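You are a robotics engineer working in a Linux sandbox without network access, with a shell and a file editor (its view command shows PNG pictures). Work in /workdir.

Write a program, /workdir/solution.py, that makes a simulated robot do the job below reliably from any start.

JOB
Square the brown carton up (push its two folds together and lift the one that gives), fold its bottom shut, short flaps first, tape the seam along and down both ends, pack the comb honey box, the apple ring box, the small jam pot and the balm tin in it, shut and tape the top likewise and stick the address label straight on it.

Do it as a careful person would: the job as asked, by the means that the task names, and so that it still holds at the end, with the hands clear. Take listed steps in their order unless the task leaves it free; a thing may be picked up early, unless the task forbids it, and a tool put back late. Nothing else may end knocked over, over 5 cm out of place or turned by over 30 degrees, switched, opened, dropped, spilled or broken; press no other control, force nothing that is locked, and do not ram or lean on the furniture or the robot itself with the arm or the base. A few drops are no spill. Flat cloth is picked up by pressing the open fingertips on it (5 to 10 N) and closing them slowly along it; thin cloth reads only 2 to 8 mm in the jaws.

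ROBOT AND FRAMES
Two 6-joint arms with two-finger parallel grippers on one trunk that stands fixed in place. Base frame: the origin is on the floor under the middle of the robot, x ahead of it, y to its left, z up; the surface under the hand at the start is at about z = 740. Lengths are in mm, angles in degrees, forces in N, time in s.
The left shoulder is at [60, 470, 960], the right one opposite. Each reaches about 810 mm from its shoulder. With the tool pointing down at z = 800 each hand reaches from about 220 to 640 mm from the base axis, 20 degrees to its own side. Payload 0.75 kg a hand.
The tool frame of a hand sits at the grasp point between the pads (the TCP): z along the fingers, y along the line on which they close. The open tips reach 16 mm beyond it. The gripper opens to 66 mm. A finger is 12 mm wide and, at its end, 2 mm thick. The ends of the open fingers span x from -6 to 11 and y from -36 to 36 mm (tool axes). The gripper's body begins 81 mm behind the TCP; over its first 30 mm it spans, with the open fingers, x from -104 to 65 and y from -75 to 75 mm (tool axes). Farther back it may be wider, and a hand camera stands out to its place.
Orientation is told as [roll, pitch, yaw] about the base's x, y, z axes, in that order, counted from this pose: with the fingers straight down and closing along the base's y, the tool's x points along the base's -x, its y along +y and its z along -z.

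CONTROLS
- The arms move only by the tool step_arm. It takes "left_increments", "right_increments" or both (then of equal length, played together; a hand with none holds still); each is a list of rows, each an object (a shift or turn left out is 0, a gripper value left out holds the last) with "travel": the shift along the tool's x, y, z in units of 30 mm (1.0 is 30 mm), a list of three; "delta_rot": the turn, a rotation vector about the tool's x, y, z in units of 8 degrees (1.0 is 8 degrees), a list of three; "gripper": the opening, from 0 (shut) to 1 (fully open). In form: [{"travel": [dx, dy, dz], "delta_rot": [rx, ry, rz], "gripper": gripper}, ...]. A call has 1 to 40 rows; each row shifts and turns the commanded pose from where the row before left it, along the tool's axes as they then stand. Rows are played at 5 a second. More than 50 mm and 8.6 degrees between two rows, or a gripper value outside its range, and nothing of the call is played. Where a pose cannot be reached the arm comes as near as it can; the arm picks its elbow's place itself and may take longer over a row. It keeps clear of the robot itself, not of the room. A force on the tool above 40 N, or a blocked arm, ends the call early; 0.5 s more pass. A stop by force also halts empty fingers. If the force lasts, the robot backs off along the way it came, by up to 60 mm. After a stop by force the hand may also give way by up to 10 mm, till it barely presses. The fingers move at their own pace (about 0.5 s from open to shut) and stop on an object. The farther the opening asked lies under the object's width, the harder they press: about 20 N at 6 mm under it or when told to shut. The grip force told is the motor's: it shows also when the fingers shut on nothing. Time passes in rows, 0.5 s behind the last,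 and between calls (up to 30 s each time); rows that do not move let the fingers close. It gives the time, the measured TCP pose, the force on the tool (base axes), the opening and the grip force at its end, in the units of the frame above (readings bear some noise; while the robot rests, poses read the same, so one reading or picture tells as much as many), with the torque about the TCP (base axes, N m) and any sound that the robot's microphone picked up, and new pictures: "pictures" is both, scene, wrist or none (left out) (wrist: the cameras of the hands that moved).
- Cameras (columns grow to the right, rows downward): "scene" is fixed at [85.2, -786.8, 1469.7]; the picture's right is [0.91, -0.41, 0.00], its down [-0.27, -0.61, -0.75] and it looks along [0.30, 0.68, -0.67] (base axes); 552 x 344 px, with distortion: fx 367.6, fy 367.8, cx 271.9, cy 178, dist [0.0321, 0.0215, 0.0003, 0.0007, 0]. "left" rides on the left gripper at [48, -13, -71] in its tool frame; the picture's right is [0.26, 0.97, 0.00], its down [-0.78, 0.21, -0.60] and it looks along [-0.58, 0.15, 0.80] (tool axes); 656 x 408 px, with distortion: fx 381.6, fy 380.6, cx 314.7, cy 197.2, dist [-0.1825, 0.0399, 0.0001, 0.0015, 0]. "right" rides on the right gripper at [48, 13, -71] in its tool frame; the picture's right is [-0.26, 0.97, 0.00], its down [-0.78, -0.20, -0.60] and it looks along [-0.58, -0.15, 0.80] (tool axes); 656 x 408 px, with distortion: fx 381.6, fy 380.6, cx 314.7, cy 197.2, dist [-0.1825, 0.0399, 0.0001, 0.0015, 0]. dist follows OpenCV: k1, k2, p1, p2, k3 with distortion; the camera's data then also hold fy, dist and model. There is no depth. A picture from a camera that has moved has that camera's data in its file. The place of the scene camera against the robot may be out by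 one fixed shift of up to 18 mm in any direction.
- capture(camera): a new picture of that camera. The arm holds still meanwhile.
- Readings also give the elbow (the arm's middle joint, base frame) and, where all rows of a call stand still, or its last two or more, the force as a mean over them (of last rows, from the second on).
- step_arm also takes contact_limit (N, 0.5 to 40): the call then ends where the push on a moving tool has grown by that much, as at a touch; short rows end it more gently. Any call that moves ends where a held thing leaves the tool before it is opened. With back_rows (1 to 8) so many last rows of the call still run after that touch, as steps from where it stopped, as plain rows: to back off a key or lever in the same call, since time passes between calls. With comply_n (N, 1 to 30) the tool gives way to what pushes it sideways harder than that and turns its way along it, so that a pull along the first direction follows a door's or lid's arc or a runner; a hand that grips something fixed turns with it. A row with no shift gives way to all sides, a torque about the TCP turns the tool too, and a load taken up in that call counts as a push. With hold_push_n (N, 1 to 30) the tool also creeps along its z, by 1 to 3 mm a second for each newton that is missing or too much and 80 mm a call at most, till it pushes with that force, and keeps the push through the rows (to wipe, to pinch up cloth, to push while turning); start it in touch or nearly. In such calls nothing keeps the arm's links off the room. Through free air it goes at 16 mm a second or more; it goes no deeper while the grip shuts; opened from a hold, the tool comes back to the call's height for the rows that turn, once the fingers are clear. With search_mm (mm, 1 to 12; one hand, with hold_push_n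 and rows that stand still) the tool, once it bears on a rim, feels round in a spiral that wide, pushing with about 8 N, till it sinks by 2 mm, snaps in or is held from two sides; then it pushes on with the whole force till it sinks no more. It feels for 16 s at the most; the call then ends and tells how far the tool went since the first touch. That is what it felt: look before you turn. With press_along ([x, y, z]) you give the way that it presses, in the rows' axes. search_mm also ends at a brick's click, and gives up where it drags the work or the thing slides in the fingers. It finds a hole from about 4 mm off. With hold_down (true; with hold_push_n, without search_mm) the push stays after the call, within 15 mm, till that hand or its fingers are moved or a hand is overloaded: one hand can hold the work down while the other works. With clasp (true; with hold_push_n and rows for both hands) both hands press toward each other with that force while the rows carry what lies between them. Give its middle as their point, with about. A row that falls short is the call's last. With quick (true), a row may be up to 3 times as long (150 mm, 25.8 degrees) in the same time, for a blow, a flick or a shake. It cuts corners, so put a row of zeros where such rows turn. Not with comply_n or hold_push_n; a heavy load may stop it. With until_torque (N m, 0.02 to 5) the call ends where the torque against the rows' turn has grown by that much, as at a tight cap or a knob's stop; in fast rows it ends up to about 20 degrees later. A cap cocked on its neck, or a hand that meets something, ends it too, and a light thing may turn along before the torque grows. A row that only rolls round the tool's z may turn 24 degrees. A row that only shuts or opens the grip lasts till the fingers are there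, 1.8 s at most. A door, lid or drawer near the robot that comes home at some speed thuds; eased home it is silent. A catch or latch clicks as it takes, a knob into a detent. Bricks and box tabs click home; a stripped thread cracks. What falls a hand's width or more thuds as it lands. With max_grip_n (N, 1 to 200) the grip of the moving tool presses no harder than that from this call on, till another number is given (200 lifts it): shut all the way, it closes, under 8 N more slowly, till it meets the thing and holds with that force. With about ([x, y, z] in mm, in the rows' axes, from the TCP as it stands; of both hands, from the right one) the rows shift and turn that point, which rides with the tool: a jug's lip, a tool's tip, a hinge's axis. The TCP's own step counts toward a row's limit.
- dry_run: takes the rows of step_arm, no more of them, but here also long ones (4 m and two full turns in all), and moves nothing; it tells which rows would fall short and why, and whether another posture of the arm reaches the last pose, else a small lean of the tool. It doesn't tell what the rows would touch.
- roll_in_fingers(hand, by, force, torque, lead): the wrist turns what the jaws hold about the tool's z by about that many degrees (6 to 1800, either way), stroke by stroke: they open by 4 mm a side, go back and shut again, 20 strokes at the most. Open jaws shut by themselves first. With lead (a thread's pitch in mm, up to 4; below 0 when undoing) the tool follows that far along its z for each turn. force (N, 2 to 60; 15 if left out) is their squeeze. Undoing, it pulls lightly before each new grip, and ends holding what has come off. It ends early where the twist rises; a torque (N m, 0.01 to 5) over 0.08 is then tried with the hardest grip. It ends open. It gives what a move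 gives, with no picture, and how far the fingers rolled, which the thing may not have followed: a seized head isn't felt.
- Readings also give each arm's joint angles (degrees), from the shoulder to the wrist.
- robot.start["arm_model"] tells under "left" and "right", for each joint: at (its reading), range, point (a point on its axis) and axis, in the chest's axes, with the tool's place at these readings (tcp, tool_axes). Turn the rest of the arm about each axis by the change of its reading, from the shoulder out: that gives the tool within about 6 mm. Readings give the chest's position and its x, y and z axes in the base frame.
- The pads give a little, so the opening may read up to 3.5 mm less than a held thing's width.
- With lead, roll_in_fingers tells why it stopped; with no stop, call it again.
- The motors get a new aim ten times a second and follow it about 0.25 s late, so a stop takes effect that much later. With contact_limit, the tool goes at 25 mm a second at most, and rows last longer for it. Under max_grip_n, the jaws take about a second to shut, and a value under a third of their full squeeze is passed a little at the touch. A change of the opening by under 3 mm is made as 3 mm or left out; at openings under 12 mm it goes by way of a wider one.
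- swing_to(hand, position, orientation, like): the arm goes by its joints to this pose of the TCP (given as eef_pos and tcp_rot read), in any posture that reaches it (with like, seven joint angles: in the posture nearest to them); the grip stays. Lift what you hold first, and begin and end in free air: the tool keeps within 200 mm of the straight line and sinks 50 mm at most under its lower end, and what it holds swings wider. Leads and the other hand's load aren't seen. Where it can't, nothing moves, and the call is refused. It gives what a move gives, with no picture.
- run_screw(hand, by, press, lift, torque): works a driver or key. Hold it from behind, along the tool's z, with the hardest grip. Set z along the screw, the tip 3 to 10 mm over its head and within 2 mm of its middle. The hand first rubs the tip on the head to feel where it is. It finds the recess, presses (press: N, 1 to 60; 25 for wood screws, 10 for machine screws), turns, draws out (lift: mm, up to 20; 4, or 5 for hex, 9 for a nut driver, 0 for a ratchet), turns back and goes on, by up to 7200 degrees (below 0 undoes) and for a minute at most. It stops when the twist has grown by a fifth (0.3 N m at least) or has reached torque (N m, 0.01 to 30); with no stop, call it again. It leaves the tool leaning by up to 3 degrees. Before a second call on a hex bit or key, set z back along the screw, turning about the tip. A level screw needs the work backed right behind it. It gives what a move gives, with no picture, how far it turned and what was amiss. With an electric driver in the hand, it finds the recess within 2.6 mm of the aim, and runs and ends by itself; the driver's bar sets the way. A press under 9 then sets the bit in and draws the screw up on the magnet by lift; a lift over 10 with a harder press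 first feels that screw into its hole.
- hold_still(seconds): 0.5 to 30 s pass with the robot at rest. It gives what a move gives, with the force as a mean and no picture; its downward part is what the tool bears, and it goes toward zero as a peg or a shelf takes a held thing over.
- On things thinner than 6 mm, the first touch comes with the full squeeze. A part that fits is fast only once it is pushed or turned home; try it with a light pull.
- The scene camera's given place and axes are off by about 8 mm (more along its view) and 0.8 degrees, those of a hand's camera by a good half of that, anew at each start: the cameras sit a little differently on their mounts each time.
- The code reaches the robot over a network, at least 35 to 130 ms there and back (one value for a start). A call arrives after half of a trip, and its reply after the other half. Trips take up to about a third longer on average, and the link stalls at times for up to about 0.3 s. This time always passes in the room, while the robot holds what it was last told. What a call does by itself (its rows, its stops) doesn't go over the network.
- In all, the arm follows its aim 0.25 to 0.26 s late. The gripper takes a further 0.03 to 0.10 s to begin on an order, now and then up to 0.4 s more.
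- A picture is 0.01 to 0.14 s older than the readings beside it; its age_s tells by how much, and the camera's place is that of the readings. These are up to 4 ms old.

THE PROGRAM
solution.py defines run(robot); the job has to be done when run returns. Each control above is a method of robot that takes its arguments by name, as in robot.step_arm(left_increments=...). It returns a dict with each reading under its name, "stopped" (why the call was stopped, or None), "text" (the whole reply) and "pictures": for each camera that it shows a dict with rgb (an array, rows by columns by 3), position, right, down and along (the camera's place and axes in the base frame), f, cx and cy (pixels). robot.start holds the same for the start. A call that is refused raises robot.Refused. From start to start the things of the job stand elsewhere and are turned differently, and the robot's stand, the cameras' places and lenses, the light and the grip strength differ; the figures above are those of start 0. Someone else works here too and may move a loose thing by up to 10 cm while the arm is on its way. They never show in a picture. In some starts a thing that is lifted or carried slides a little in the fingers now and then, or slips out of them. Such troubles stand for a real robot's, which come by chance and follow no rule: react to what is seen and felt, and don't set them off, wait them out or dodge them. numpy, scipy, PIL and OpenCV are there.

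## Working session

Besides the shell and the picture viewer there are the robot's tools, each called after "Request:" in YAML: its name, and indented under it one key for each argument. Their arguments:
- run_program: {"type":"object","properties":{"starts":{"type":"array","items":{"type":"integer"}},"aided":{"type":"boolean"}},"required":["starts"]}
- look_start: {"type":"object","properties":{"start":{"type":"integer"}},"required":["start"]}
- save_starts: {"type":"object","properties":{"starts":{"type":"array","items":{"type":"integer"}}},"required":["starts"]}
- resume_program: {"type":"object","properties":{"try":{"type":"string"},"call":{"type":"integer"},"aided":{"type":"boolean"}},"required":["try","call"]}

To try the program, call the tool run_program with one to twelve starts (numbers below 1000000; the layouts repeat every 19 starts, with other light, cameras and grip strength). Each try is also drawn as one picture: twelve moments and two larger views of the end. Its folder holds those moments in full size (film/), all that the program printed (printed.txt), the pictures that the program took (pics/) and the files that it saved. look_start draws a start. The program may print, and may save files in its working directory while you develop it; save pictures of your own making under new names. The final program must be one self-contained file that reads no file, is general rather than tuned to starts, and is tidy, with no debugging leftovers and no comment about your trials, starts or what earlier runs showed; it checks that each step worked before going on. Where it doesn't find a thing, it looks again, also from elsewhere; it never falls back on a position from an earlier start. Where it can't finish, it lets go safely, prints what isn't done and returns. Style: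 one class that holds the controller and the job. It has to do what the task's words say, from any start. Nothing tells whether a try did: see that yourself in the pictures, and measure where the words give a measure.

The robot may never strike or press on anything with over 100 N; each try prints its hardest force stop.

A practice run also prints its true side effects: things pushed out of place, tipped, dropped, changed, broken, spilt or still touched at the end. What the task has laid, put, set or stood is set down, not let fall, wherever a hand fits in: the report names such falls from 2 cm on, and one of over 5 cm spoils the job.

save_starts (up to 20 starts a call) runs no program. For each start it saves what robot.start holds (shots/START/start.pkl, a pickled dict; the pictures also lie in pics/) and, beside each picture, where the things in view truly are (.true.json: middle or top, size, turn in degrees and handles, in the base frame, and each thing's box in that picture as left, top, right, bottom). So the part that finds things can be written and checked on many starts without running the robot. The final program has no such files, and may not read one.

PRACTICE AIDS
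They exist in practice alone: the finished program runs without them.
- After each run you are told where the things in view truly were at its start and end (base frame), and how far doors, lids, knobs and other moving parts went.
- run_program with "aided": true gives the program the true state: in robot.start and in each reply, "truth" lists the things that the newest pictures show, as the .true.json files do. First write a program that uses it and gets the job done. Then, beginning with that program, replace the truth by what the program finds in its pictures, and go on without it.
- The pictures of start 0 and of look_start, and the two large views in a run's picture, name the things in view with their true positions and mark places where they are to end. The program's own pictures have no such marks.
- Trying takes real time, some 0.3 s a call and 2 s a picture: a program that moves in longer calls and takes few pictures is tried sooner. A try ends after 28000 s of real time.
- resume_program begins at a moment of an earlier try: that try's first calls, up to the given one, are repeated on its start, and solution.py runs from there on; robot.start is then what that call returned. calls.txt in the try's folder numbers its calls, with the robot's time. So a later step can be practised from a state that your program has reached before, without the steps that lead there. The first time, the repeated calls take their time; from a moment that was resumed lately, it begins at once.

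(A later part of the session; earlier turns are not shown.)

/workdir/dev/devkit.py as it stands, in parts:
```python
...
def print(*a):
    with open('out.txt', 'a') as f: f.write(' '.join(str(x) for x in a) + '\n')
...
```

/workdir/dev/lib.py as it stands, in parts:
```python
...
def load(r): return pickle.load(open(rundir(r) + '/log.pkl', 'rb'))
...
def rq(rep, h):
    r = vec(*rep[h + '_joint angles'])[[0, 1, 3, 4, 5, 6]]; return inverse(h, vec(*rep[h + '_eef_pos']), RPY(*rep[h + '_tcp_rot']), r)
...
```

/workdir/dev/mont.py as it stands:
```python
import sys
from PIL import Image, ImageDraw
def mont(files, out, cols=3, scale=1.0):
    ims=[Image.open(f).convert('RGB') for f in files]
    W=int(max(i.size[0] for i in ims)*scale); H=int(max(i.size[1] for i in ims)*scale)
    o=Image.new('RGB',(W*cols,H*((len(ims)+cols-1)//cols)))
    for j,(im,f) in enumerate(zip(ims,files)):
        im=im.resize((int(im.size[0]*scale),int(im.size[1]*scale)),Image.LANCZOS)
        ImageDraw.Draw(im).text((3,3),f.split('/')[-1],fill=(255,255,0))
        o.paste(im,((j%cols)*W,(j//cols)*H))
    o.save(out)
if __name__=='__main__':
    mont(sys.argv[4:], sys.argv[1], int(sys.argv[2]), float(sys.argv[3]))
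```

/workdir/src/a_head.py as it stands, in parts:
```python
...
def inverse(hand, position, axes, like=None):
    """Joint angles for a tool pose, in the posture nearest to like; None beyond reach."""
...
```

```bash
cd /workdir; cat src/c_camera.py src/d_fit.py src/e_survey.py
```

```text
    # ---------------------------------------------------------------- cameras

    @staticmethod
    def picture_axes(picture):
        u, _, vt = np.linalg.svd(np.column_stack([picture['right'], picture['down'], picture['along']]))
        return u @ vt

    def look(self, *names):
        """New shots from the named cameras, with the arms at rest."""
        hands = [name for name in names if name in HANDS]
        if hands:
            self.play({hand: [(self.goal[hand], None)] for hand in hands}, pictures='both' if 'scene' in names else 'wrist')
        else:
            self.reading.update(self.robot.capture(camera='scene'))
        return [self.shot(name) for name in names]

    def shot(self, name):
        """The newest picture of a camera, with what is needed to place it."""
        return self.develop(name, self.reading['pictures'][name], {hand: self.read_joints(hand) for hand in HANDS},
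                            {hand: self.opening(hand) for hand in HANDS})

    def develop(self, name, picture, joints, openings):
        """Take the lens distortion out of a picture and work out its colours."""
        height, width = picture['rgb'].shape[:2]
        size = (width, height) if name == 'scene' else (width + 100, height + 60)
        shot = SimpleNamespace(name=name, joints=joints, openings=openings, focal=picture['f'], middle=vec(*size) / 2,
                               given=(vec(*picture['position']), self.picture_axes(picture)))
        lens = np.array([[picture['f'], 0, picture['cx']], [0, picture['fy'], picture['cy']], [0, 0, 1]])
        pinhole = np.array([[shot.focal, 0, shot.middle[0]], [0, shot.focal, shot.middle[1]], [0, 0, 1]])
        columns, rows = cv2.initUndistortRectifyMap(lens, vec(*picture['dist']), None, pinhole, size, cv2.CV_32FC1)
        shot.inside = (columns > 1) & (columns < width - 2) & (rows > 1) & (rows < height - 2)
        shot.raw = cv2.GaussianBlur(cv2.remap(picture['rgb'].astype(np.float32), columns, rows, cv2.INTER_LINEAR), (0, 0), .6)
        self.tint(self.place(shot))
        shot.seen = self.unhidden(shot)
        return shot

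    def tint(self, shot):
        """Take the camera's colour cast out of a shot."""
        shot.rgb = shot.raw * self.balance[shot.name].astype(np.float32)
        red, green, blue = cv2.split(shot.rgb)
        shot.light = (red + green + blue) / 3
        shot.warm = (red - blue) / (red + blue + 20)
        shot.green = (2 * green - red - blue) / (2 * green + red + blue + 40)

    def balance_colours(self, shots):
        """Set a camera's gains so that the table, the bluest large area before the robot, always has the same hue."""
        grid = np.stack(np.meshgrid(np.arange(260, 560, 6.), np.arange(-550, 300, 6.), [TABLE]), axis=-1)[:, :, 0]
        colours = np.vstack([self.sample(shot.raw, self.project(shot, grid))[self.sample(shot.seen, self.project(shot, grid)) > .99]
                             for shot in shots])
        colours = colours[(colours.mean(axis=1) > 50) & (colours.max(axis=1) < 250)]
        if len(colours) > 300:
            colours = colours[np.argsort(colours[:, 0] / colours[:, 2])]
            table = np.median(colours[len(colours) // 20:len(colours) // 3], axis=0)
            self.balance[shots[0].name] = np.clip(vec(.87, 1, 1.14) * table[1] / table, .85, 1.15)
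        for shot in shots:
            self.tint(shot)

    def place(self, shot):
        """Give a shot its camera's true place."""
        error = self.mount_error[shot.name]
        if shot.name == 'scene':
            shot.eye, shot.axes = shot.given[0] + error[:3], turn(error[3:], 1) @ shot.given[1]
        else:
            position, axes = forward(shot.name, shot.joints[shot.name] + self.offset[shot.name])
            shot.eye = position + axes @ (self.mount[shot.name][0] + error[:3])
            shot.axes = axes @ turn(error[3:], 1) @ self.mount[shot.name][1]
        return shot

    @staticmethod
    def project(shot, points):
        local = (points - shot.eye) @ shot.axes
        return shot.middle + shot.focal * local[..., :2] / np.maximum(local[..., 2:], 5)

    @staticmethod
    def on_plane(shot, pixels, point, normal=Z):
        """Where the rays through these pixels meet a plane."""
        flat = (np.asarray(pixels, float) - shot.middle) / shot.focal
        rays = np.concatenate([flat, np.ones_like(flat[..., :1])], axis=-1) @ shot.axes.T
        return shot.eye + rays * ((point - shot.eye) @ normal / (rays @ normal))[..., None]

    @staticmethod
    def sample(image, pixels):
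        pixels = pixels.astype(np.float32)
        return cv2.remap(image.astype(np.float32), pixels[..., 0], pixels[..., 1], cv2.INTER_LINEAR)

    def outline(self, shot, solids):
        """The pixels that convex solids cover."""
        mask = np.zeros(shot.light.shape, np.uint8)
        for solid in solids:
            depth = (solid - shot.eye) @ shot.axes[:, 2] - 12
            front, behind = solid[depth > 0], solid[depth <= 0]
            if len(front):
                share = depth[depth > 0, None] / (depth[depth > 0, None] - depth[None, depth <= 0])
                cut = (front[:, None] + share[..., None] * (behind[None] - front[:, None])).reshape(-1, 3)
                pixels = self.project(shot, np.vstack([front, cut]))
                cv2.fillConvexPoly(mask, cv2.convexHull(np.round(pixels * 4).astype(np.int32)), 1, shift=2)
        return mask

    # ---------------------------------------------------------------- fitting shapes to pictures

    def hand_solids(self, hand, joints, opening):
        """The two fingers and the body of a gripper."""
        position, axes = forward(hand, joints + self.offset[hand])
        finger = np.vstack([block((-3, 8), (0, 2), [18.5]), block((-26, 21), (0, 30), [-45]), block((-26, 21), (0, 30), [-66])])
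        solids = [(finger + Y * opening / 2) * (1, side, 1) for side in (-1, 1)]
        solids += [block((-27, 27), (-76, 76), (-66, -100)), block((-104, 65), (-32, 32), (-70, -140)), block((-32, 32), (-32, 32), (-100, -240))]
        return [position + solid @ axes.T for solid in solids]

    def unhidden(self, shot, margin=9):
        """The pixels of a shot that no gripper covers."""
        solids = []
        for hand in HANDS:
            parts = self.hand_solids(hand, shot.joints[hand], shot.openings[hand])
            solids += parts[:2] if hand == shot.name else parts
        hidden = self.outline(shot, solids)
        return shot.inside & (cv2.distanceTransform(1 - hidden, cv2.DIST_L2, 3) > (3 if shot.name == 'scene' else margin))

    def rim_samples(self, shot, solids, spacing):
        """Spots along the joint outline of convex solids, as pairs of corners, shares between them and outward normals."""
        covered = self.outline(shot, solids)
        spots, base = [], 0
        for solid in solids:
            pixels = self.project(shot, solid)
            depth = (solid - shot.eye) @ shot.axes[:, 2]
            ring = cv2.convexHull(pixels.astype(np.float32), returnPoints=False).ravel()
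            for a, b in zip(ring, np.roll(ring, -1)):
                along = pixels[b] - pixels[a]
                length = np.linalg.norm(along)
                if length > 2 and min(depth[a], depth[b]) > 20:
                    count = int(min(length, 600) / spacing) + 1
                    spots += [(base + a, base + b, (i + .5) / count, along[1] / length, -along[0] / length) for i in range(count)]
            base += len(solid)
        spots = np.array(spots).reshape(-1, 5)
        if not len(spots):
            return spots
        outside = self.spot_pixels(shot, np.vstack(solids), spots) + 3.5 * spots[:, 3:]
        return spots[(self.sample(1 - covered, outside[None])[0] > .9)]

    def spot_pixels(self, shot, corners, spots):
        first, second = corners[spots[:, 0].astype(int)], corners[spots[:, 1].astype(int)]
        return self.project(shot, first + spots[:, 2:3] * (second - first))

    def match_rim(self, shot, solids, paint, reach, spacing=9.):
        """Find, along the normals of the outline, where the painted region truly ends."""
        inner, outer, contrast = paint
        spots = self.rim_samples(shot, solids, spacing)
        if not len(spots):
            return spots, np.zeros((0, 2)), 0
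        pixels = self.spot_pixels(shot, np.vstack(solids), spots)
        steps = np.arange(-reach - 4, reach + 4.1, .5)
        line = pixels[:, None] + steps[:, None] * spots[:, None, 3:]
        inner, outer, contrast, seen = (self.sample(image, line) for image in (inner, outer, contrast, shot.seen))

        def shifted(rows, by):
            return rows[:, 8 + by:rows.shape[1] - 8 + by]

        strength = np.abs(shifted(contrast, -2) - shifted(contrast, 2))
        fits = (shifted(inner, -7) > .5) & (shifted(outer, 7) > .5) & (np.minimum(shifted(seen, -8), shifted(seen, 8)) > .99)
        best = np.argmax(strength * fits * np.exp(-.5 * (steps[8:-8] / reach) ** 2), axis=1)
        index = np.arange(len(spots))
        best = np.clip(best, 1, strength.shape[1] - 2)
        before, peak, after = (strength[index, best + k] for k in (-1, 0, 1))
        found = steps[8:-8][best] + .5 * np.clip(.5 * (before - after) / np.minimum(before - 2 * peak + after, -1e-6), -1, 1)
        good = fits[index, best] & (peak > 6)
        return spots[good], (pixels + found[:, None] * spots[:, 3:])[good], int((seen[:, len(steps) // 2] > .99).sum())

    def fit(self, shots, build, start, spread, paint, reaches=(20, 10, 5, 3), spacing=9.):
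        """Adjust the numbers of a shape till its outline lies on the edges in the shots.

        build turns the numbers into solids; spread tells how far each may stray from start. Gives the numbers,
        the count of outline spots that agree and the count of those in view.
        """
        numbers, start, spread = np.array(start, float), np.array(start, float), np.array(spread, float)
        paints = [paint(shot) for shot in shots]
        agree = in_view = 0
        for reach in reaches:
            solids = build(numbers)
            matches = [self.match_rim(shot, solids, colours, reach, spacing) for shot, colours in zip(shots, paints)]
            in_view = sum(count for _, _, count in matches)

            def misses(values):
                corners = np.vstack(build(values))
                return np.concatenate([((self.spot_pixels(shot, corners, spots) - pixels) * spots[:, 3:]).sum(axis=1)
                                       for shot, (spots, pixels, _) in zip(shots, matches)])

            miss = misses(numbers)
            slopes = np.column_stack([(misses(numbers + .01 * nudge) - miss) / .01 for nudge in np.eye(len(numbers))])
            step = np.zeros(len(numbers))
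            for scale in (reach / 2, reach / 3, reach / 5, reach / 6, reach / 6):
                weight = 1 / (1 + ((miss + slopes @ step) / max(scale, .7)) ** 2) / max(2, reach / 2) ** 2
                step = -np.linalg.solve(slopes.T @ (slopes * weight[:, None]) + np.diag(spread ** -2),
                                        slopes.T @ (weight * miss) + (numbers - start) / spread ** 2)
            numbers += step
            agree = int((np.abs(miss + slopes @ step) < 2).sum())
        build(numbers)
        return numbers, agree, in_view

    # ---------------------------------------------------------------- the carton's shape

    @staticmethod
    def carton_solids(middle, axes, square=90., flaps=np.zeros((2, 4))):
        """Walls and flaps. The carton's x runs left to right, y bottom to top, z from its front wall to its back wall.

        flaps holds the bottom's and the top's angles in the order front, right, back, left.
        """
        side = WIDTH * vec(np.cos(np.radians(square)), 0, np.sin(np.radians(square)))
        left, right = vec(-LENGTH, 0, -WIDTH) / 2, vec(LENGTH, 0, -WIDTH) / 2
        ring = [left, right, right + side, left + side, left]
        solids = []
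        for wall, (a, b) in enumerate(zip(ring, ring[1:])):
            half, along = np.linalg.norm(b - a) / 2, unit(b - a)
            out = vec(along[2], 0, -along[0])
            height = 47. if wall % 2 else 51.
            centre = (a + b + CARD * out) / 2
            solids.append(centre + block((-half, half), (-height, height), (-CARD / 2, CARD / 2)) @ [along, Y, out])
            for end, angle in zip((-Y, Y), np.radians(flaps[:, wall])):
                away, face = end * np.cos(angle) - out * np.sin(angle), out * np.cos(angle) + end * np.sin(angle)
                solids.append(centre + height * end + block((3 - half, half - 3), (0, FLAP), (-CARD / 2, CARD / 2)) @ [along, away, face])
        return [middle + solid @ axes.T for solid in solids]

    def lying_carton(self, x, y, yaw, square=2., flaps=np.zeros((2, 4))):
        return self.carton_solids(vec(x, y, TABLE + CARD + WIDTH / 2), turn(Z, yaw), square, flaps)

    @staticmethod
    def card_on_table(shot):
        return (shot.warm > .11) & (shot.warm < .55), shot.warm < -.07, shot.rgb[..., 0] - shot.rgb[..., 2]

    def find_flat_carton(self, shots):
        """A rough place and turn of the flat carton: where the most card and the least table fall inside its outline."""
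        xs, ys = np.arange(0, 900, 6.), np.arange(-800, 500, 6.)
        grid = np.stack(np.meshgrid(xs, ys, [TABLE + 10], indexing='ij'), axis=-1)[:, :, 0]
        votes, weights = 0., 0.
        for shot in shots:
            card, table, _ = self.card_on_table(shot)
            pixels = self.project(shot, grid)
            nearness = (400 / np.linalg.norm(grid - shot.eye, axis=2)) ** 2 * ((grid - shot.eye) @ shot.axes[:, 2] > 50)
            votes = votes + nearness * self.sample((card * 1. - table) * shot.seen, pixels)
            weights = weights + nearness * self.sample((card | table) * shot.seen, pixels)
        votes = (votes / (weights + .3)).astype(np.float32)
        cells = np.stack(np.meshgrid(*[np.arange(-50, 51) * 6.] * 2, indexing='ij'), axis=-1)
        best = -np.inf, None
        for yaw in range(-170, -9, 3):
            beyond = (np.abs(cells @ turn(Z, yaw)[:2, :2]) - ((LENGTH + WIDTH) / 2, 135)).max(axis=2)
            score = cv2.filter2D(votes, -1, ((beyond < 0) - .7 * ((beyond >= 0) & (beyond < 35))).astype(np.float32), borderType=cv2.BORDER_CONSTANT)
            i, j = np.unravel_index(score.argmax(), score.shape)
            if score[i, j] > best[0]:
                best = score[i, j], vec(*(vec(xs[i], ys[j]) - turn(Z, yaw)[:2, 0] * WIDTH / 2), yaw)
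        return best[1]

    def fit_mount(self, shots):
        """Place a hand camera on its gripper by the outline of the open fingers, which is the same in all its shots."""
        hand, fingers = shots[0].name, SimpleNamespace(**vars(shots[0]))
        fingers.light = np.sort([shot.raw.max(axis=2) for shot in shots], axis=0)[-2]
        rows, columns = np.indices(fingers.light.shape)
        fingers.seen = fingers.inside & (rows < 330) & (np.abs(columns - fingers.middle[0]) < 255)
        tip = np.vstack([block((-2, 7.9), (0, 1.8), [17]), block((-17.7, 16.9), (4.2, 20.5), [-27])]) + Y * OPEN / 2

        def build(error):
            fingers.eye, fingers.axes = self.mount[hand][0] + error[:3], turn(error[3:], 1) @ self.mount[hand][1]
            return [tip, tip * (1, -1, 1)]

        error, agree, in_view = self.fit([fingers], build, np.zeros(6), [5] * 3 + [.3] * 3,
                                         lambda shot: (shot.light < 125, shot.light > 135, shot.light), (45, 30, 18, 12, 8, 5, 3), 3.)
        return (error, [.8] * 3 + [.4] * 3) if agree > .6 * in_view else (np.zeros(6), [4.] * 3 + [.4] * 3)

    def calibrate(self, shots):
        """Fit the joint offsets and camera mounts together with the flat carton. Gives its place, or None."""
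        def build(numbers):
            for index, hand in enumerate(HANDS):
                self.offset[hand], self.mount_error[hand] = numbers[3 + 12 * index:][:12].reshape(2, 6).copy()
            self.mount_error['scene'] = numbers[27:].copy()
            for shot in shots:
                self.place(shot)
            return self.lying_carton(*numbers[:3])

        start, spread = [], [100, 100, 20]
        for name in self.balance:
            own = [shot for shot in shots if shot.name == name]
            self.balance_colours(own)
            if name in HANDS:
                self.mount_error[name], doubt = self.fit_mount(own)
                start += [0] * 6 + list(self.mount_error[name])
                spread += [2.] * 6 + doubt
        for shot in shots:
            shot.seen = self.unhidden(self.place(shot))
        start = np.r_[self.find_flat_carton(shots), start, np.zeros(6)]
        numbers, agree, in_view = self.fit(shots, build, start, spread + [12.] * 3 + [.8] * 3, self.card_on_table,
                                           (60, 45, 30, 20, 12, 8, 5, 3, 3))
        self.quality = agree, in_view
        return numbers[:3] if agree > 400 and agree > .5 * in_view else None

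    # ---------------------------------------------------------------- looking the table over

    def survey(self):
        """Look at the table from many sides. Gives the shots."""
        shots = []
        for index, (left, right) in enumerate(zip(SURVEY['left'], SURVEY['right'])):
            scene = index in (1, 7)
            self.move_joints(left, right, opening=OPEN, rest=2, pictures='both' if scene else 'wrist')
            shots += [self.shot(name) for name in HANDS + ('scene',) * scene]
        return shots
```

View /workdir/start0/pics/000_scene.png

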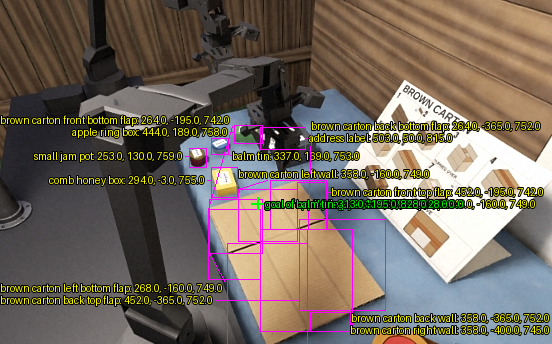

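```bash
cd /workdir; cat runs/010_start5/out.txt | cut -c1-260 | tail -22; python3 - <<'E'
import pickle
D=pickle.load(open('/workdir/runs/010_start5/log.pkl','rb'))
T=D['log'][10]['T']
for k,t in T.items():
    if 'wall' in k or 'carton' in k or 'top flap' in k: print(k,{a:b for a,b in t.items() if a not in('name','box')})
E
```

```text
#10 32s L[479 97 921] e[0 -2 -1] F[-6 3 0] g66 R[270 -522 927] e[0 0 3] F[7 -5 -2] g66
flat [ 359.1 -145.7  -89.6] (1588, 1915)
== mark seen at call 10
#11 41s L[361 -5 900] e[2 0 -3] F[-6 8 -1] g50 R[360 -458 906] e[-1 -1 1] F[-9 1 0] g50 C[358, -145, 742] y-90 t0 W2
#12 42s L[358 -8 776] e[0 -3 -2] F[1 -1 2] g50 R[362 -457 782] e[1 0 2] F[3 0 3] g50 C[358, -145, 742] y-90 t0 W2
#13 43s L[358 -6 774] e[0 -1 -4] F[4 -6 -4] g50 R[362 -457 779] e[1 0 0] F[3 0 3] g50 C[358, -145, 742] y-90 t0 W2
#14 44s L[358 -1 773] e[0 4 -5] F[6 -10 -4] g50 C[358, -145, 742] y-90 t0 W2
#15 45s L[357 -5 777] e[-1 0 -2] F[2 -2 -4] g50 C[358, -145, 742] y-90 t0 W2
#16 47s L[359 -7 762] e[0 -3 9] F[-3 5 3] g50 R[362 -456 757] e[1 0 0] F[3 -1 4] g50 C[358, -145, 742] y-90 t0 W2
#17 48s L[359 -14 760] e[1 -1 7] F[-7 10 3] g50 R[363 -447 757] e[2 -1 0] F[2 -2 2] g50 C[358, -144, 742] y-90 t0 W2
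#18 48s L[362 -17 760] e[4 3 7] F[-8 19 8] g50 R[364 -446 756] e[3 -6 0] F[5 -9 5] g50 C[360, -143, 742] y-90 t0 W2
#19 49s L[362 -17 760] e[4 4 7] F[-9 20 8] g50 R[362 -445 766] e[1 -5 -2] F[7 -8 -7] g50 C[360, -143, 745] y-91 t1 W2
#20 50s L[362 -17 760] e[4 2 7] F[0 6 7] g50 R[361 -444 790] e[0 -7 -2] F[2 -9 -6] g50 C[359, -143, 752] y-91 t5 W2
#21 52s L[362 -15 763] e[4 2 9] F[7 -4 0] g50 R[364 -430 831] e[3 -7 0] F[-1 -9 -6] g50 C[359, -143, 752] y-91 t5 W2
#22 53s L[364 -14 766] e[5 1 13] F[6 -4 2] g50 R[363 -409 866] e[2 -12 0] F[-1 -11 -4] g50 C[359, -143, 752] y-91 t5 W2
#23 54s L[366 -9 767] e[8 6 14] F[1 12 9] g51 R[365 -393 897] e[4 -31 4] F[0 -32 4] g50 C[359, -143, 752] y-91 t5 W2
#24 56s L[367 -7 768] e[0 0 0] F[1 0 0] g50 R[372 -389 904] e[0 0 0] F[8 2 0] g50 C[359, -143, 752] y-91 t5 W2 STOP stopped in row 4 (right hand): the force on the tool passed its limit at 40 N (the readings are from after the
#25 58s L[369 -6 769] e[0 0 0] F[0 0 1] g50 R[378 -381 917] e[0 0 0] F[6 2 2] g50 C[359, -143, 752] y-91 t5 W2 STOP stopped in row 7 (right hand): the force on the tool passed its limit at 40 N (the readings are from after the
#26 59s L[371 -4 770] e[0 0 0] F[0 0 1] g50 R[385 -376 926] e[0 0 0] F[7 2 2] g50 C[359, -143, 752] y-91 t5 W2 STOP stopped in row 6 (right hand): the force on the tool passed its limit at 40 N (the readings are from after the
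#27 61s L[361 12 805] e[3 -5 12] F[7 -11 -4] g50 R[360 -352 984] e[-1 1 7] F[-1 0 -6] g50 C[359, -143, 752] y-91 t5 W2
#29 66s L[356 67 967] e[-2 0 13] F[-2 1 -6] g50 R[360 -401 1014] e[-1 1 7] F[0 0 -6] g50 C[369, -97, 742] y-89 t0 W2
== mark sq at call 29
brown carton {'centre': [358.0, -145.0, 742.0], 'size': [240.0, 101.0, 4.0], 'yaw': -90.0, 'tilt': 0, 'foot_top_z': [740.0, 743.0]}
left wall {'centre': [358.0, -110.0, 749.0], 'moves': 'turns', 'axis': [-1.0, 0.0, 0.0], 'pivot': [358.0, -195.0, 750.0], 'now': 2.0, 'shut_open': [90.0, 0.0]}
left top flap {'centre': [448.0, -110.0, 749.0], 'handles': [[483.0, -110.0, 749.0]], 'moves': 'turns', 'axis': [0.0, 1.0, -0.03], 'pivot': [405.0, -110.0, 749.0], 'now': 0.0, 'shut_open': [90.0, 0.0]}
back wall {'centre': [358.0, -315.0, 752.0], 'moves': 'turns', 'axis': [-1.0, 0.0, 0.0], 'pivot': [358.0, -435.0, 750.0], 'now': 178.0, 'shut_open': [90.0, 0.0]}
front top flap {'centre': [452.0, -145.0, 742.0], 'handles': [[487.0, -145.0, 742.0]], 'moves': 'turns', 'axis': [0.0, -1.0, 0.0], 'pivot': [409.0, -145.0, 742.0], 'now': 0.0, 'shut_open': [90.0, 0.0]}
back top flap {'centre': [452.0, -315.0, 752.0], 'handles': [[487.0, -315.0, 752.0]], 'moves': 'turns', 'axis': [0.0, 1.0, 0.0], 'pivot': [409.0, -315.0, 752.0], 'now': 0.0, 'shut_open': [90.0, 0.0]}
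right wall {'centre': [358.0, -350.0, 745.0], 'moves': 'turns', 'axis': [-1.0, 0.0, 0.0], 'pivot': [358.0, -265.0, 743.0], 'now': 2.0, 'shut_open': [90.0, 0.0]}
right top flap {'centre': [448.0, -350.0, 745.0], 'handles': [[483.0, -350.0, 745.0]], 'moves': 'turns', 'axis': [0.0, -1.0, 0.03], 'pivot': [405.0, -350.0, 745.0], 'now': -0.0, 'shut_open': [90.0, 0.0]}
```

```bash
cd /workdir; cat runs/010_start24/out.txt | cut -c1-260 | tail -20; ls runs/010_start24 runs/010_start24/film
```

```text
== mark seen at call 10
#11 41s L[360 -5 902] e[2 0 -1] F[-4 8 1] g50 R[363 -459 906] e[1 -2 1] F[-8 1 -1] g50 C[358, -145, 742] y-90 t0 W2
#12 43s L[358 -6 777] e[-1 0 -1] F[2 -2 3] g50 R[364 -458 782] e[2 0 2] F[2 -1 3] g50 C[358, -145, 742] y-90 t0 W2
#13 44s R[363 -457 779] e[1 0 -1] F[3 0 3] g50 C[358, -145, 742] y-90 t0 W2
#14 45s L[358 -5 776] e[-1 0 -2] F[2 -4 -2] g50 C[358, -145, 742] y-90 t0 W2
#15 46s L[359 -5 777] e[0 1 -1] F[-3 5 -2] g50 C[358, -145, 742] y-90 t0 W2
#16 48s L[359 -6 755] e[1 -1 2] F[-7 9 6] g50 R[362 -458 757] e[0 0 0] F[2 -2 3] g50 C[358, -145, 742] y-90 t0 W2
#17 49s L[362 -12 755] e[3 1 1] F[-7 12 5] g50 R[363 -448 756] e[1 -1 -1] F[3 -3 1] g50 C[358, -145, 742] y-90 t0 W2
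#18 50s L[366 -14 755] e[0 0 0] F[2 -1 5] g50 R[364 -449 756] e[0 0 0] F[0 -1 4] g50 C[361, -146, 742] y-90 t0 W2 STOP stopped in row 3 (left hand): the force on the tool passed its limit at 40 N (the readings are from after the 
#19 51s L[368 -15 755] e[9 12 2] F[-10 31 7] g50 R[366 -449 770] e[4 -15 1] F[3 -21 -6] g50 C[363, -147, 746] y-90 t2 W2
#20 52s L[370 -15 755] e[12 10 2] F[8 3 -2] g50 R[366 -448 794] e[4 -16 2] F[-2 -20 -5] g50 C[365, -147, 753] y-91 t5 W2
#21 54s L[370 -9 755] e[11 10 2] F[8 1 -4] g50 R[366 -436 835] e[5 -15 4] F[-1 -18 -3] g50 C[365, -140, 765] y-91 t11 W2
#22 55s L[370 -4 755] e[12 12 2] F[7 5 -2] g50 R[367 -421 872] e[6 -23 6] F[-1 -27 0] g50 C[365, -132, 776] y-90 t16 W2
#23 57s L[370 -2 755] e[0 0 0] F[3 -2 3] g50 R[374 -413 896] e[0 0 0] F[3 0 4] g50 C[368, -129, 782] y-90 t19 W2 STOP stopped in row 4 (right hand): the force on the tool passed its limit at 40 N (the readings are from after the
#24 59s L[376 2 755] e[0 0 0] F[6 -6 2] g50 R[378 -404 909] e[0 0 0] F[4 0 2] g50 C[372, -124, 785] y-90 t21 W2.1 STOP stopped in row 6 (right hand): the force on the tool passed its limit at 40 N (the readings are from after the
#25 62s L[362 -21 764] e[3 -5 10] F[-6 9 1] g50 R[360 -276 921] e[-1 1 4] F[-8 -6 -2] g50 C[369, -139, 742] y-88 t0 W2
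#26 63s L[362 -22 764] e[3 -6 11] F[-5 6 2] g50 R[360 -247 918] e[-1 0 4] F[-8 -6 -1] g50 C[369, -139, 742] y-88 t0 W2
#27 66s L[360 11 804] e[2 -6 11] F[6 -9 -4] g50 R[360 -352 980] e[-1 1 3] F[8 3 0] g50 C[369, -139, 742] y-88 t0 W2
#29 71s L[358 66 964] e[0 -1 11] F[-1 1 -5] g50 R[359 -402 1010] e[-3 1 3] F[0 0 -6] g50 C[369, -139, 742] y-88 t0 W2
== mark sq at call 29
runs/010_start24:
c000_left.jpg
c000_right.jpg
c000_scene.jpg
c003_left.jpg
c003_right.jpg
c004_left.jpg
c004_right.jpg
c004_scene.jpg
c005_left.jpg
c005_right.jpg
c006_left.jpg
c006_right.jpg
c007_left.jpg
c007_right.jpg
c008_left.jpg
c008_right.jpg
c009_left.jpg
c009_right.jpg
c010_left.jpg
c010_right.jpg
c010_scene.jpg
c018_left.jpg
c018_right.jpg
c018_scene.jpg
c021_left.jpg
c021_right.jpg
c021_scene.jpg
c023_left.jpg
c023_right.jpg
c023_scene.jpg
c026_left.jpg
c026_right.jpg
c026_scene.jpg
c029_left.jpg
c029_right.jpg
c029_scene.jpg
calls.txt
film
film.png
log.pkl
out.txt
pics
printed.txt
solution.py

runs/010_start24/film:
00_0s.png
01_6s.png
02_19s.png
03_25s.png
04_33s.png
05_41s.png
06_50s.png
07_54s.png
08_57s.png
09_63s.png
10_71s.png
11_71s.png
```

```bash
cd /workdir/dev; cat > t14.py <<'E'
from lib import *
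np.set_printoptions(precision=2, suppress=True, linewidth=220)
for r in ('010_start5','010_start24'):
    D=load(r)
    for L in D['log'][10:19]+D['log'][23:30]:
        if 'tracks' in L and 'left' in L['tracks']:
            h='left'; q=rq(L['rep'],h); qa=inverse(h,*L['aim'][h],q)
            print(L['n'],'q',q.round(0),'cmd-q',qa-q,'goal-q',L['goal'][h]-q,'d',L['drift'][h].round(1))
print(D['log'][23]['rep']['text'][:900])
E
python3 t14.py | cut -c1-220
```

```text
10 q [  29.   33.   78.   45.   59. -151.] cmd-q [-0.36 -0.43 -0.59  0.52  0.33 -0.27] goal-q [-0.19 -0.27  0.38  0.14 -0.03 -0.02] d [-1.  1. -1.  1.  1. -1.]
11 q [ 55.  34.  73.  11.  56. 137.] cmd-q [ 0.41 -0.8  -0.47 -0.29 -0.3   0.54] goal-q [ 0.24 -0.64  0.5  -0.11 -0.14  0.29] d [ 1.  1. -1. -1. -1.  1.]
12 q [ 55.  45.  79.  16.  40. 131.] cmd-q [-0.07 -0.79  0.76  0.66 -0.5  -0.94] goal-q [-0.24 -0.63  0.89  0.28 -0.34 -0.69] d [ 1.  1.  1.  1. -1. -1.]
13 q [ 55.  45.  79.  17.  40. 129.] cmd-q [-0.17 -2.88  1.12  0.11 -0.6   0.01] goal-q [ 0.07 -0.69  0.44 -0.45 -0.2   0.8 ] d [-0.2 -0.2  1.   1.  -1.  -1. ]
14 q [ 55.  45.  80.  16.  40. 131.] cmd-q [-0.16 -3.16  0.83  0.44 -0.35 -0.52] goal-q [ 0.08 -0.35 -0.28  0.58  0.06 -0.74] d [-0.2 -0.2  1.  -0.2 -1.   0.2]
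15 q [ 55.  44.  80.  16.  39. 130.] cmd-q [ 0.04 -3.2   0.06  0.37 -0.1  -0.28] goal-q [-0.   -0.06 -0.28 -0.32  0.31  0.45] d [ 1.  -0.2 -0.2  1.  -1.  -1. ]
16 q [ 55.  46.  80.  18.  37. 128.] cmd-q [ 0.01 -0.48 -0.35  0.16 -0.2  -0.2 ] goal-q [-0.05  1.05 -0.33 -0.5   0.18  0.48] d [ 1.   1.  -0.8  1.  -1.  -1. ]
17 q [ 56.  48.  77.  17.  38. 129.] cmd-q [ 0.2  -0.53 -0.4  -0.33 -0.15  0.31] goal-q [ 0.13  0.89 -0.22 -0.4  -0.31  0.46] d [ 1.  1. -1. -1.  1.  1.]
18 q [ 56.  48.  76.  16.  39. 130.] cmd-q [ 0.56 -0.3  -0.69  0.2  -0.3   0.8 ] goal-q [ 0.48  1.03 -0.46  0.14 -0.47  0.91] d [ 1.  1. -1. -1.  1.  1.]
23 q [ 55.  47.  78.  16.  39. 129.] cmd-q [ 0.94 -1.65 -0.38  0.76 -1.04  1.04] goal-q [ 1.1   2.01 -0.93  0.16 -0.7   1.63] d [-0.5 -1.   1.   1.  -1.  -1. ]
24 q [ 54.  47.  78.  17.  39. 128.] cmd-q [0. 0. 0. 0. 0. 0.] goal-q [ 0.    0.04 -0.04 -0.    0.03 -0.06] d [0. 0. 0. 0. 0. 0.]
25 q [ 54.  47.  77.  16.  40. 128.] cmd-q [0. 0. 0. 0. 0. 0.] goal-q [-0.02 -0.01  0.01 -0.03  0.    0.03] d [0. 0. 0. 0. 0. 0.]
26 q [ 54.  47.  77.  15.  40. 128.] cmd-q [0. 0. 0. 0. 0. 0.] goal-q [-0.02 -0.01  0.03  0.03 -0.05 -0.06] d [0. 0. 0. 0. 0. 0.]
27 q [ 54.  39.  85.  17.  39. 128.] cmd-q [-0.33 -1.46  0.32  0.57  0.04 -0.07] goal-q [-0.16  1.01  0.45  0.19  0.2  -0.14] d [-1.  -1.   1.   1.  -1.   0.3]
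29 q [ 50.  18.  87.  13.  58. 132.] cmd-q [-0.38 -0.53 -1.29 -0.11  0.47  0.19] goal-q [-0.21  1.76 -0.32  0.07  0.11 -0.06] d [-1. -1. -1. -1.  1.  1.]
10 q [  29.   33.   78.   45.   59. -151.] cmd-q [-0.31 -0.25 -0.98  0.37  0.63 -0.04] goal-q [-0.14 -0.1  -0.01 -0.01  0.27  0.21] d [-1.  1. -1.  1.  1. -1.]
11 q [ 55.  34.  73.  11.  56. 137.] cmd-q [ 0.37 -0.56 -0.52 -0.44 -0.48  0.64] goal-q [ 0.2  -0.39  0.45 -0.26 -0.32  0.39] d [ 1.  1. -1. -1. -1.  1.]
12 q [ 55.  45.  79.  16.  40. 130.] cmd-q [ 0.08 -0.25 -0.15  0.5  -0.11 -0.15] goal-q [-0.09 -0.08 -0.02  0.12  0.05  0.1 ] d [ 1.  1.  1.  1. -1. -1.]
14 q [ 55.  45.  80.  17.  40. 130.] cmd-q [-0.11 -1.85 -0.33 -0.15  0.1   0.17] goal-q [-0.   -0.11 -0.2  -0.53  0.26  0.42] d [-0.2 -0.2  1.   1.  -1.  -1. ]
15 q [ 55.  45.  79.  16.  40. 130.] cmd-q [-0.02 -2.03 -0.51 -0.26 -0.09  0.24] goal-q [ 0.09 -0.17  0.29  0.21 -0.47 -0.21] d [-0.2 -0.2 -0.2 -0.2  0.2  0.2]
16 q [ 55.  47.  79.  17.  38. 129.] cmd-q [-0.06 -0.34 -0.67  0.12 -0.49 -0.15] goal-q [ 0.05  0.06  0.37  0.2  -0.54 -0.25] d [-0.2  1.  -0.8  1.  -1.  -1. ]
17 q [ 55.  48.  77.  16.  39. 130.] cmd-q [ 0.42 -0.27 -0.76 -0.27  0.11  0.42] goal-q [ 0.31  0.12  0.34  0.33 -0.44 -0.16] d [ 1.  1. -1. -1.  1.  1.]
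18 q [ 55.  50.  74.  15.  42. 131.] cmd-q [0. 0. 0. 0. 0. 0.] goal-q [-0.02  0.02 -0.01  0.01 -0.   -0.03] d [0. 0. 0. 0. 0. 0.]
23 q [ 54.  48.  77.  15.  39. 130.] cmd-q [0. 0. 0. 0. 0. 0.] goal-q [ 0.02  0.03 -0.06  0.03  0.03 -0.04] d [0. 0. 0. 0. 0. 0.]
24 q [ 54.  48.  77.  15.  39. 130.] cmd-q [0. 0. 0. 0. 0. 0.] goal-q [-0.01  0.03  0.02  0.07 -0.03 -0.07] d [0. 0. 0. 0. 0. 0.]
25 q [ 56.  48.  76.  17.  38. 130.] cmd-q [ 0.23  0.54 -0.34 -0.07 -0.25  0.25] goal-q [ 0.06  0.71  0.63 -0.45 -0.09 -0.  ] d [ 1.  1. -1.  1. -1.  1.]
26 q [ 56.  48.  76.  17.  38. 130.] cmd-q [ 0.15  0.52 -0.27 -0.14 -0.22  0.21] goal-q [-0.02  0.69  0.7  -0.52 -0.06 -0.04] d [ 1.  1. -1.  1. -1.  1.]
27 q [ 54.  39.  85.  17.  39. 128.] cmd-q [-0.4  -1.46  0.1   0.32  0.79 -0.23] goal-q [-0.23  1.01  0.23 -0.06  0.43  0.02] d [-1. -1.  1.  1.  1. -1.]
29 q [ 50.  18.  86.  13.  58. 131.] cmd-q [-0.2  -1.02 -1.04 -0.34  0.53  0.51] goal-q [-0.03  1.27 -0.07 -0.16  0.17  0.26] d [-1. -1. -1. -1.  1.  1.]
clock: 56.8
left_eef_pos: [363.4, -7.3, 754.3]
left_tcp_rot: [-3.1, 19.0, 85.8]
left_ft_force: [3.0, -2.3, 2.7]
left_moment: [0.18, 0.23, -0.07]
left_grip_width: 49.9
left_grasp_force: 0.4
left_joint angles: [54.2, 48.1, 0.0, 77.1, 15.5, 39.1, 129.7]
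left_elbow: [213.8, 256.8, 1116.0]
right_eef_pos: [370.1, -411.2, 896.3]
right_tcp_rot: [1.0, 4.3, -92.0]
right_ft_force: [2.9, 0.4, 4.0]
right_moment: [-0.03, 0.15, 0.05]
right_grip_width: 49.9
right_grasp_force: 0.2
right_joint angles: [8.2, -0.2, 0.0, 123.5, 5.0, 55.0, 97.5]
right_elbow: [118.1, -462.0, 1259.8]
left joints allow a turn about the tool's z of: [300.0, -40.0]
right joints allow a turn about the tool's z of: [70.0, -270.0]
chest position: [0.0, 0.1, 960.0]
chest axes: [[1.0, 0.0001, 0.0001], [-0.0001, 1.0, 0.0], [-0.0001, 0.0, 1.0]]
stops so far: 2, the hardest at 40 N
stopped in row 4 (right hand): the force on the tool pass
```

```bash
cd /workdir; cat runs/010_start43/out.txt | cut -c1-230 | tail -14; ls runs/010_start43 | tr '\n' ' '; python3 - <<'E'
import pickle
D=pickle.load(open('/workdir/runs/010_start43/log.pkl','rb'))
print(D['log'][10]['T']['red tape gun'])
print([k for k in D['log'][-1]['T']])
E
ls runs/003_start5 runs/004_start5| tr '\n' ' '
```

```text
== mark seen at call 10
#11 38s R[360 -601 896] e[0 -1 1] F[-8 2 1] g50 G[392, -576, 769] y10 t0 h[303, -609, 769]
#12 39s R[362 -601 823] e[2 -1 3] F[2 -2 4] g50 G[392, -576, 769] y10 t0 h[303, -609, 769]
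#13 40s R[359 -600 819] e[0 0 -1] F[2 -1 3] g50 G[392, -576, 769] y10 t0 h[303, -609, 769]
#14 42s R[360 -600 765] e[0 0 0] F[2 -1 3] g50 G[392, -576, 769] y10 t0 h[303, -609, 769]
#15 44s R[360 -600 764] e[0 0 -1] F[4 -1 7] g22 G[392, -576, 769] y10 t0 h[303, -609, 769]
#16 45s R[355 -598 800] e[-4 1 -5] F[-3 1 -12] g22 G[390, -574, 797] y10 t11 h[303, -607, 815]
#17 47s R[356 -598 850] e[-3 2 -5] F[-1 1 -12] g22 G[391, -573, 835] y10 t27 h[312, -605, 877]
#18 48s R[358 -601 981] e[-2 -1 -4] F[0 -1 -10] g22 G[391, -576, 958] y10 t37 h[320, -606, 1014]
#19 54s R[406 -370 1038] e[1 -1 -4] F[8 4 -8] g22 G[426, -400, 1006] y-25 t123 h[372, -358, 1072]
#20 58s L[357 -157 968] e[0 0 -4] F[-10 16 -2] g66 G[425, -399, 1005] y-25 t123 h[371, -357, 1071]
#21 59s L[358 -158 968] e[1 0 -4] F[3 -5 3] g66 G[425, -399, 1005] y-25 t123 h[371, -357, 1071]
#22 60s R[404 -369 1037] e[-1 0 -5] F[6 3 -6] g22 G[425, -399, 1005] y-25 t123 h[371, -357, 1071]
== mark gun at call 22
c000_left.jpg c000_right.jpg c000_scene.jpg c003_left.jpg c003_right.jpg c004_left.jpg c004_right.jpg c004_scene.jpg c005_left.jpg c005_right.jpg c006_left.jpg c006_right.jpg c007_left.jpg c007_right.jpg c008_left.jpg c008_right.jpg c009_left.jpg c009_right.jpg c010_left.jpg c010_right.jpg c010_scene.jpg c017_right.jpg c017_scene.jpg c021_left.jpg c022_right.jpg c022_scene.jpg calls.txt film film.png log.pkl out.txt pics printed.txt solution.py {'name': 'red tape gun', 'centre': [392.0, -576.0, 769.0], 'size': [307.0, 125.0, 58.0], 'yaw': 10.0, 'tilt': 0, 'foot_top_z': [740.0, 798.0], 'handles': [[303.0, -609.0, 769.0]]}
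['brown carton', 'comb honey box', 'inside', 'apple ring box', 'small jam pot', 'balm tin', 'address label', 'label feeder', 'left wall', 'left bottom flap', 'front bottom flap', 'left top flap', 'front top flap', 'back wall', 'back bottom flap', 'back top flap', 'right wall', 'right bottom flap', 'right top flap', 'red tape gun']
runs/003_start5: calls.txt film film.png pics printed.txt solution.py  runs/004_start5: c000_left.png c000_right.png c000_scene.png c001_left.png c001_right.png c001_scene.png c003_left.png c003_right.png c003_scene.png c007_left.png c007_right.png c007_scene.png c009_scene.png c011_scene.png c013_scene.png c016_scene.png calls.txt film film.png log.pkl pics printed.txt solution.py 
```

```bash
cd /workdir/dev; python3 mont.py ../v/m.png 2 1.0 ../runs/010_start43/c004_right.jpg ../runs/010_start43/c003_right.jpg ../runs/010_start43/c021_left.jpg ../runs/010_start43/c022_scene.jpg; python3 -c "
import pickle
D=pickle.load(open('/workdir/runs/010_start43/log.pkl','rb'))
T=D['log'][-1]['T']
for k in ['inside','address label','label feeder','comb honey box']: print(T[k])
"
```

```text
{'name': 'brown carton inside', 'top': [313.0, -145.0, 828.0], 'size': [228.0, 158.0], 'yaw': -90.0}
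{'name': 'address label', 'centre': [503.0, 100.0, 815.0], 'size': [76.0, 114.0, 0.0], 'yaw': -90.0, 'tilt': 0, 'foot_top_z': [814.0, 816.0]}
{'name': 'label feeder', 'centre': [529.0, 100.0, 777.0], 'size': [120.0, 118.0, 75.0], 'yaw': -90.0, 'tilt': 0, 'foot_top_z': [740.0, 815.0]}
{'name': 'comb honey box', 'centre': [253.0, 70.0, 755.0], 'size': [85.0, 56.0, 30.0], 'yaw': -87.0, 'tilt': 0, 'foot_top_z': [740.0, 770.0]}
```

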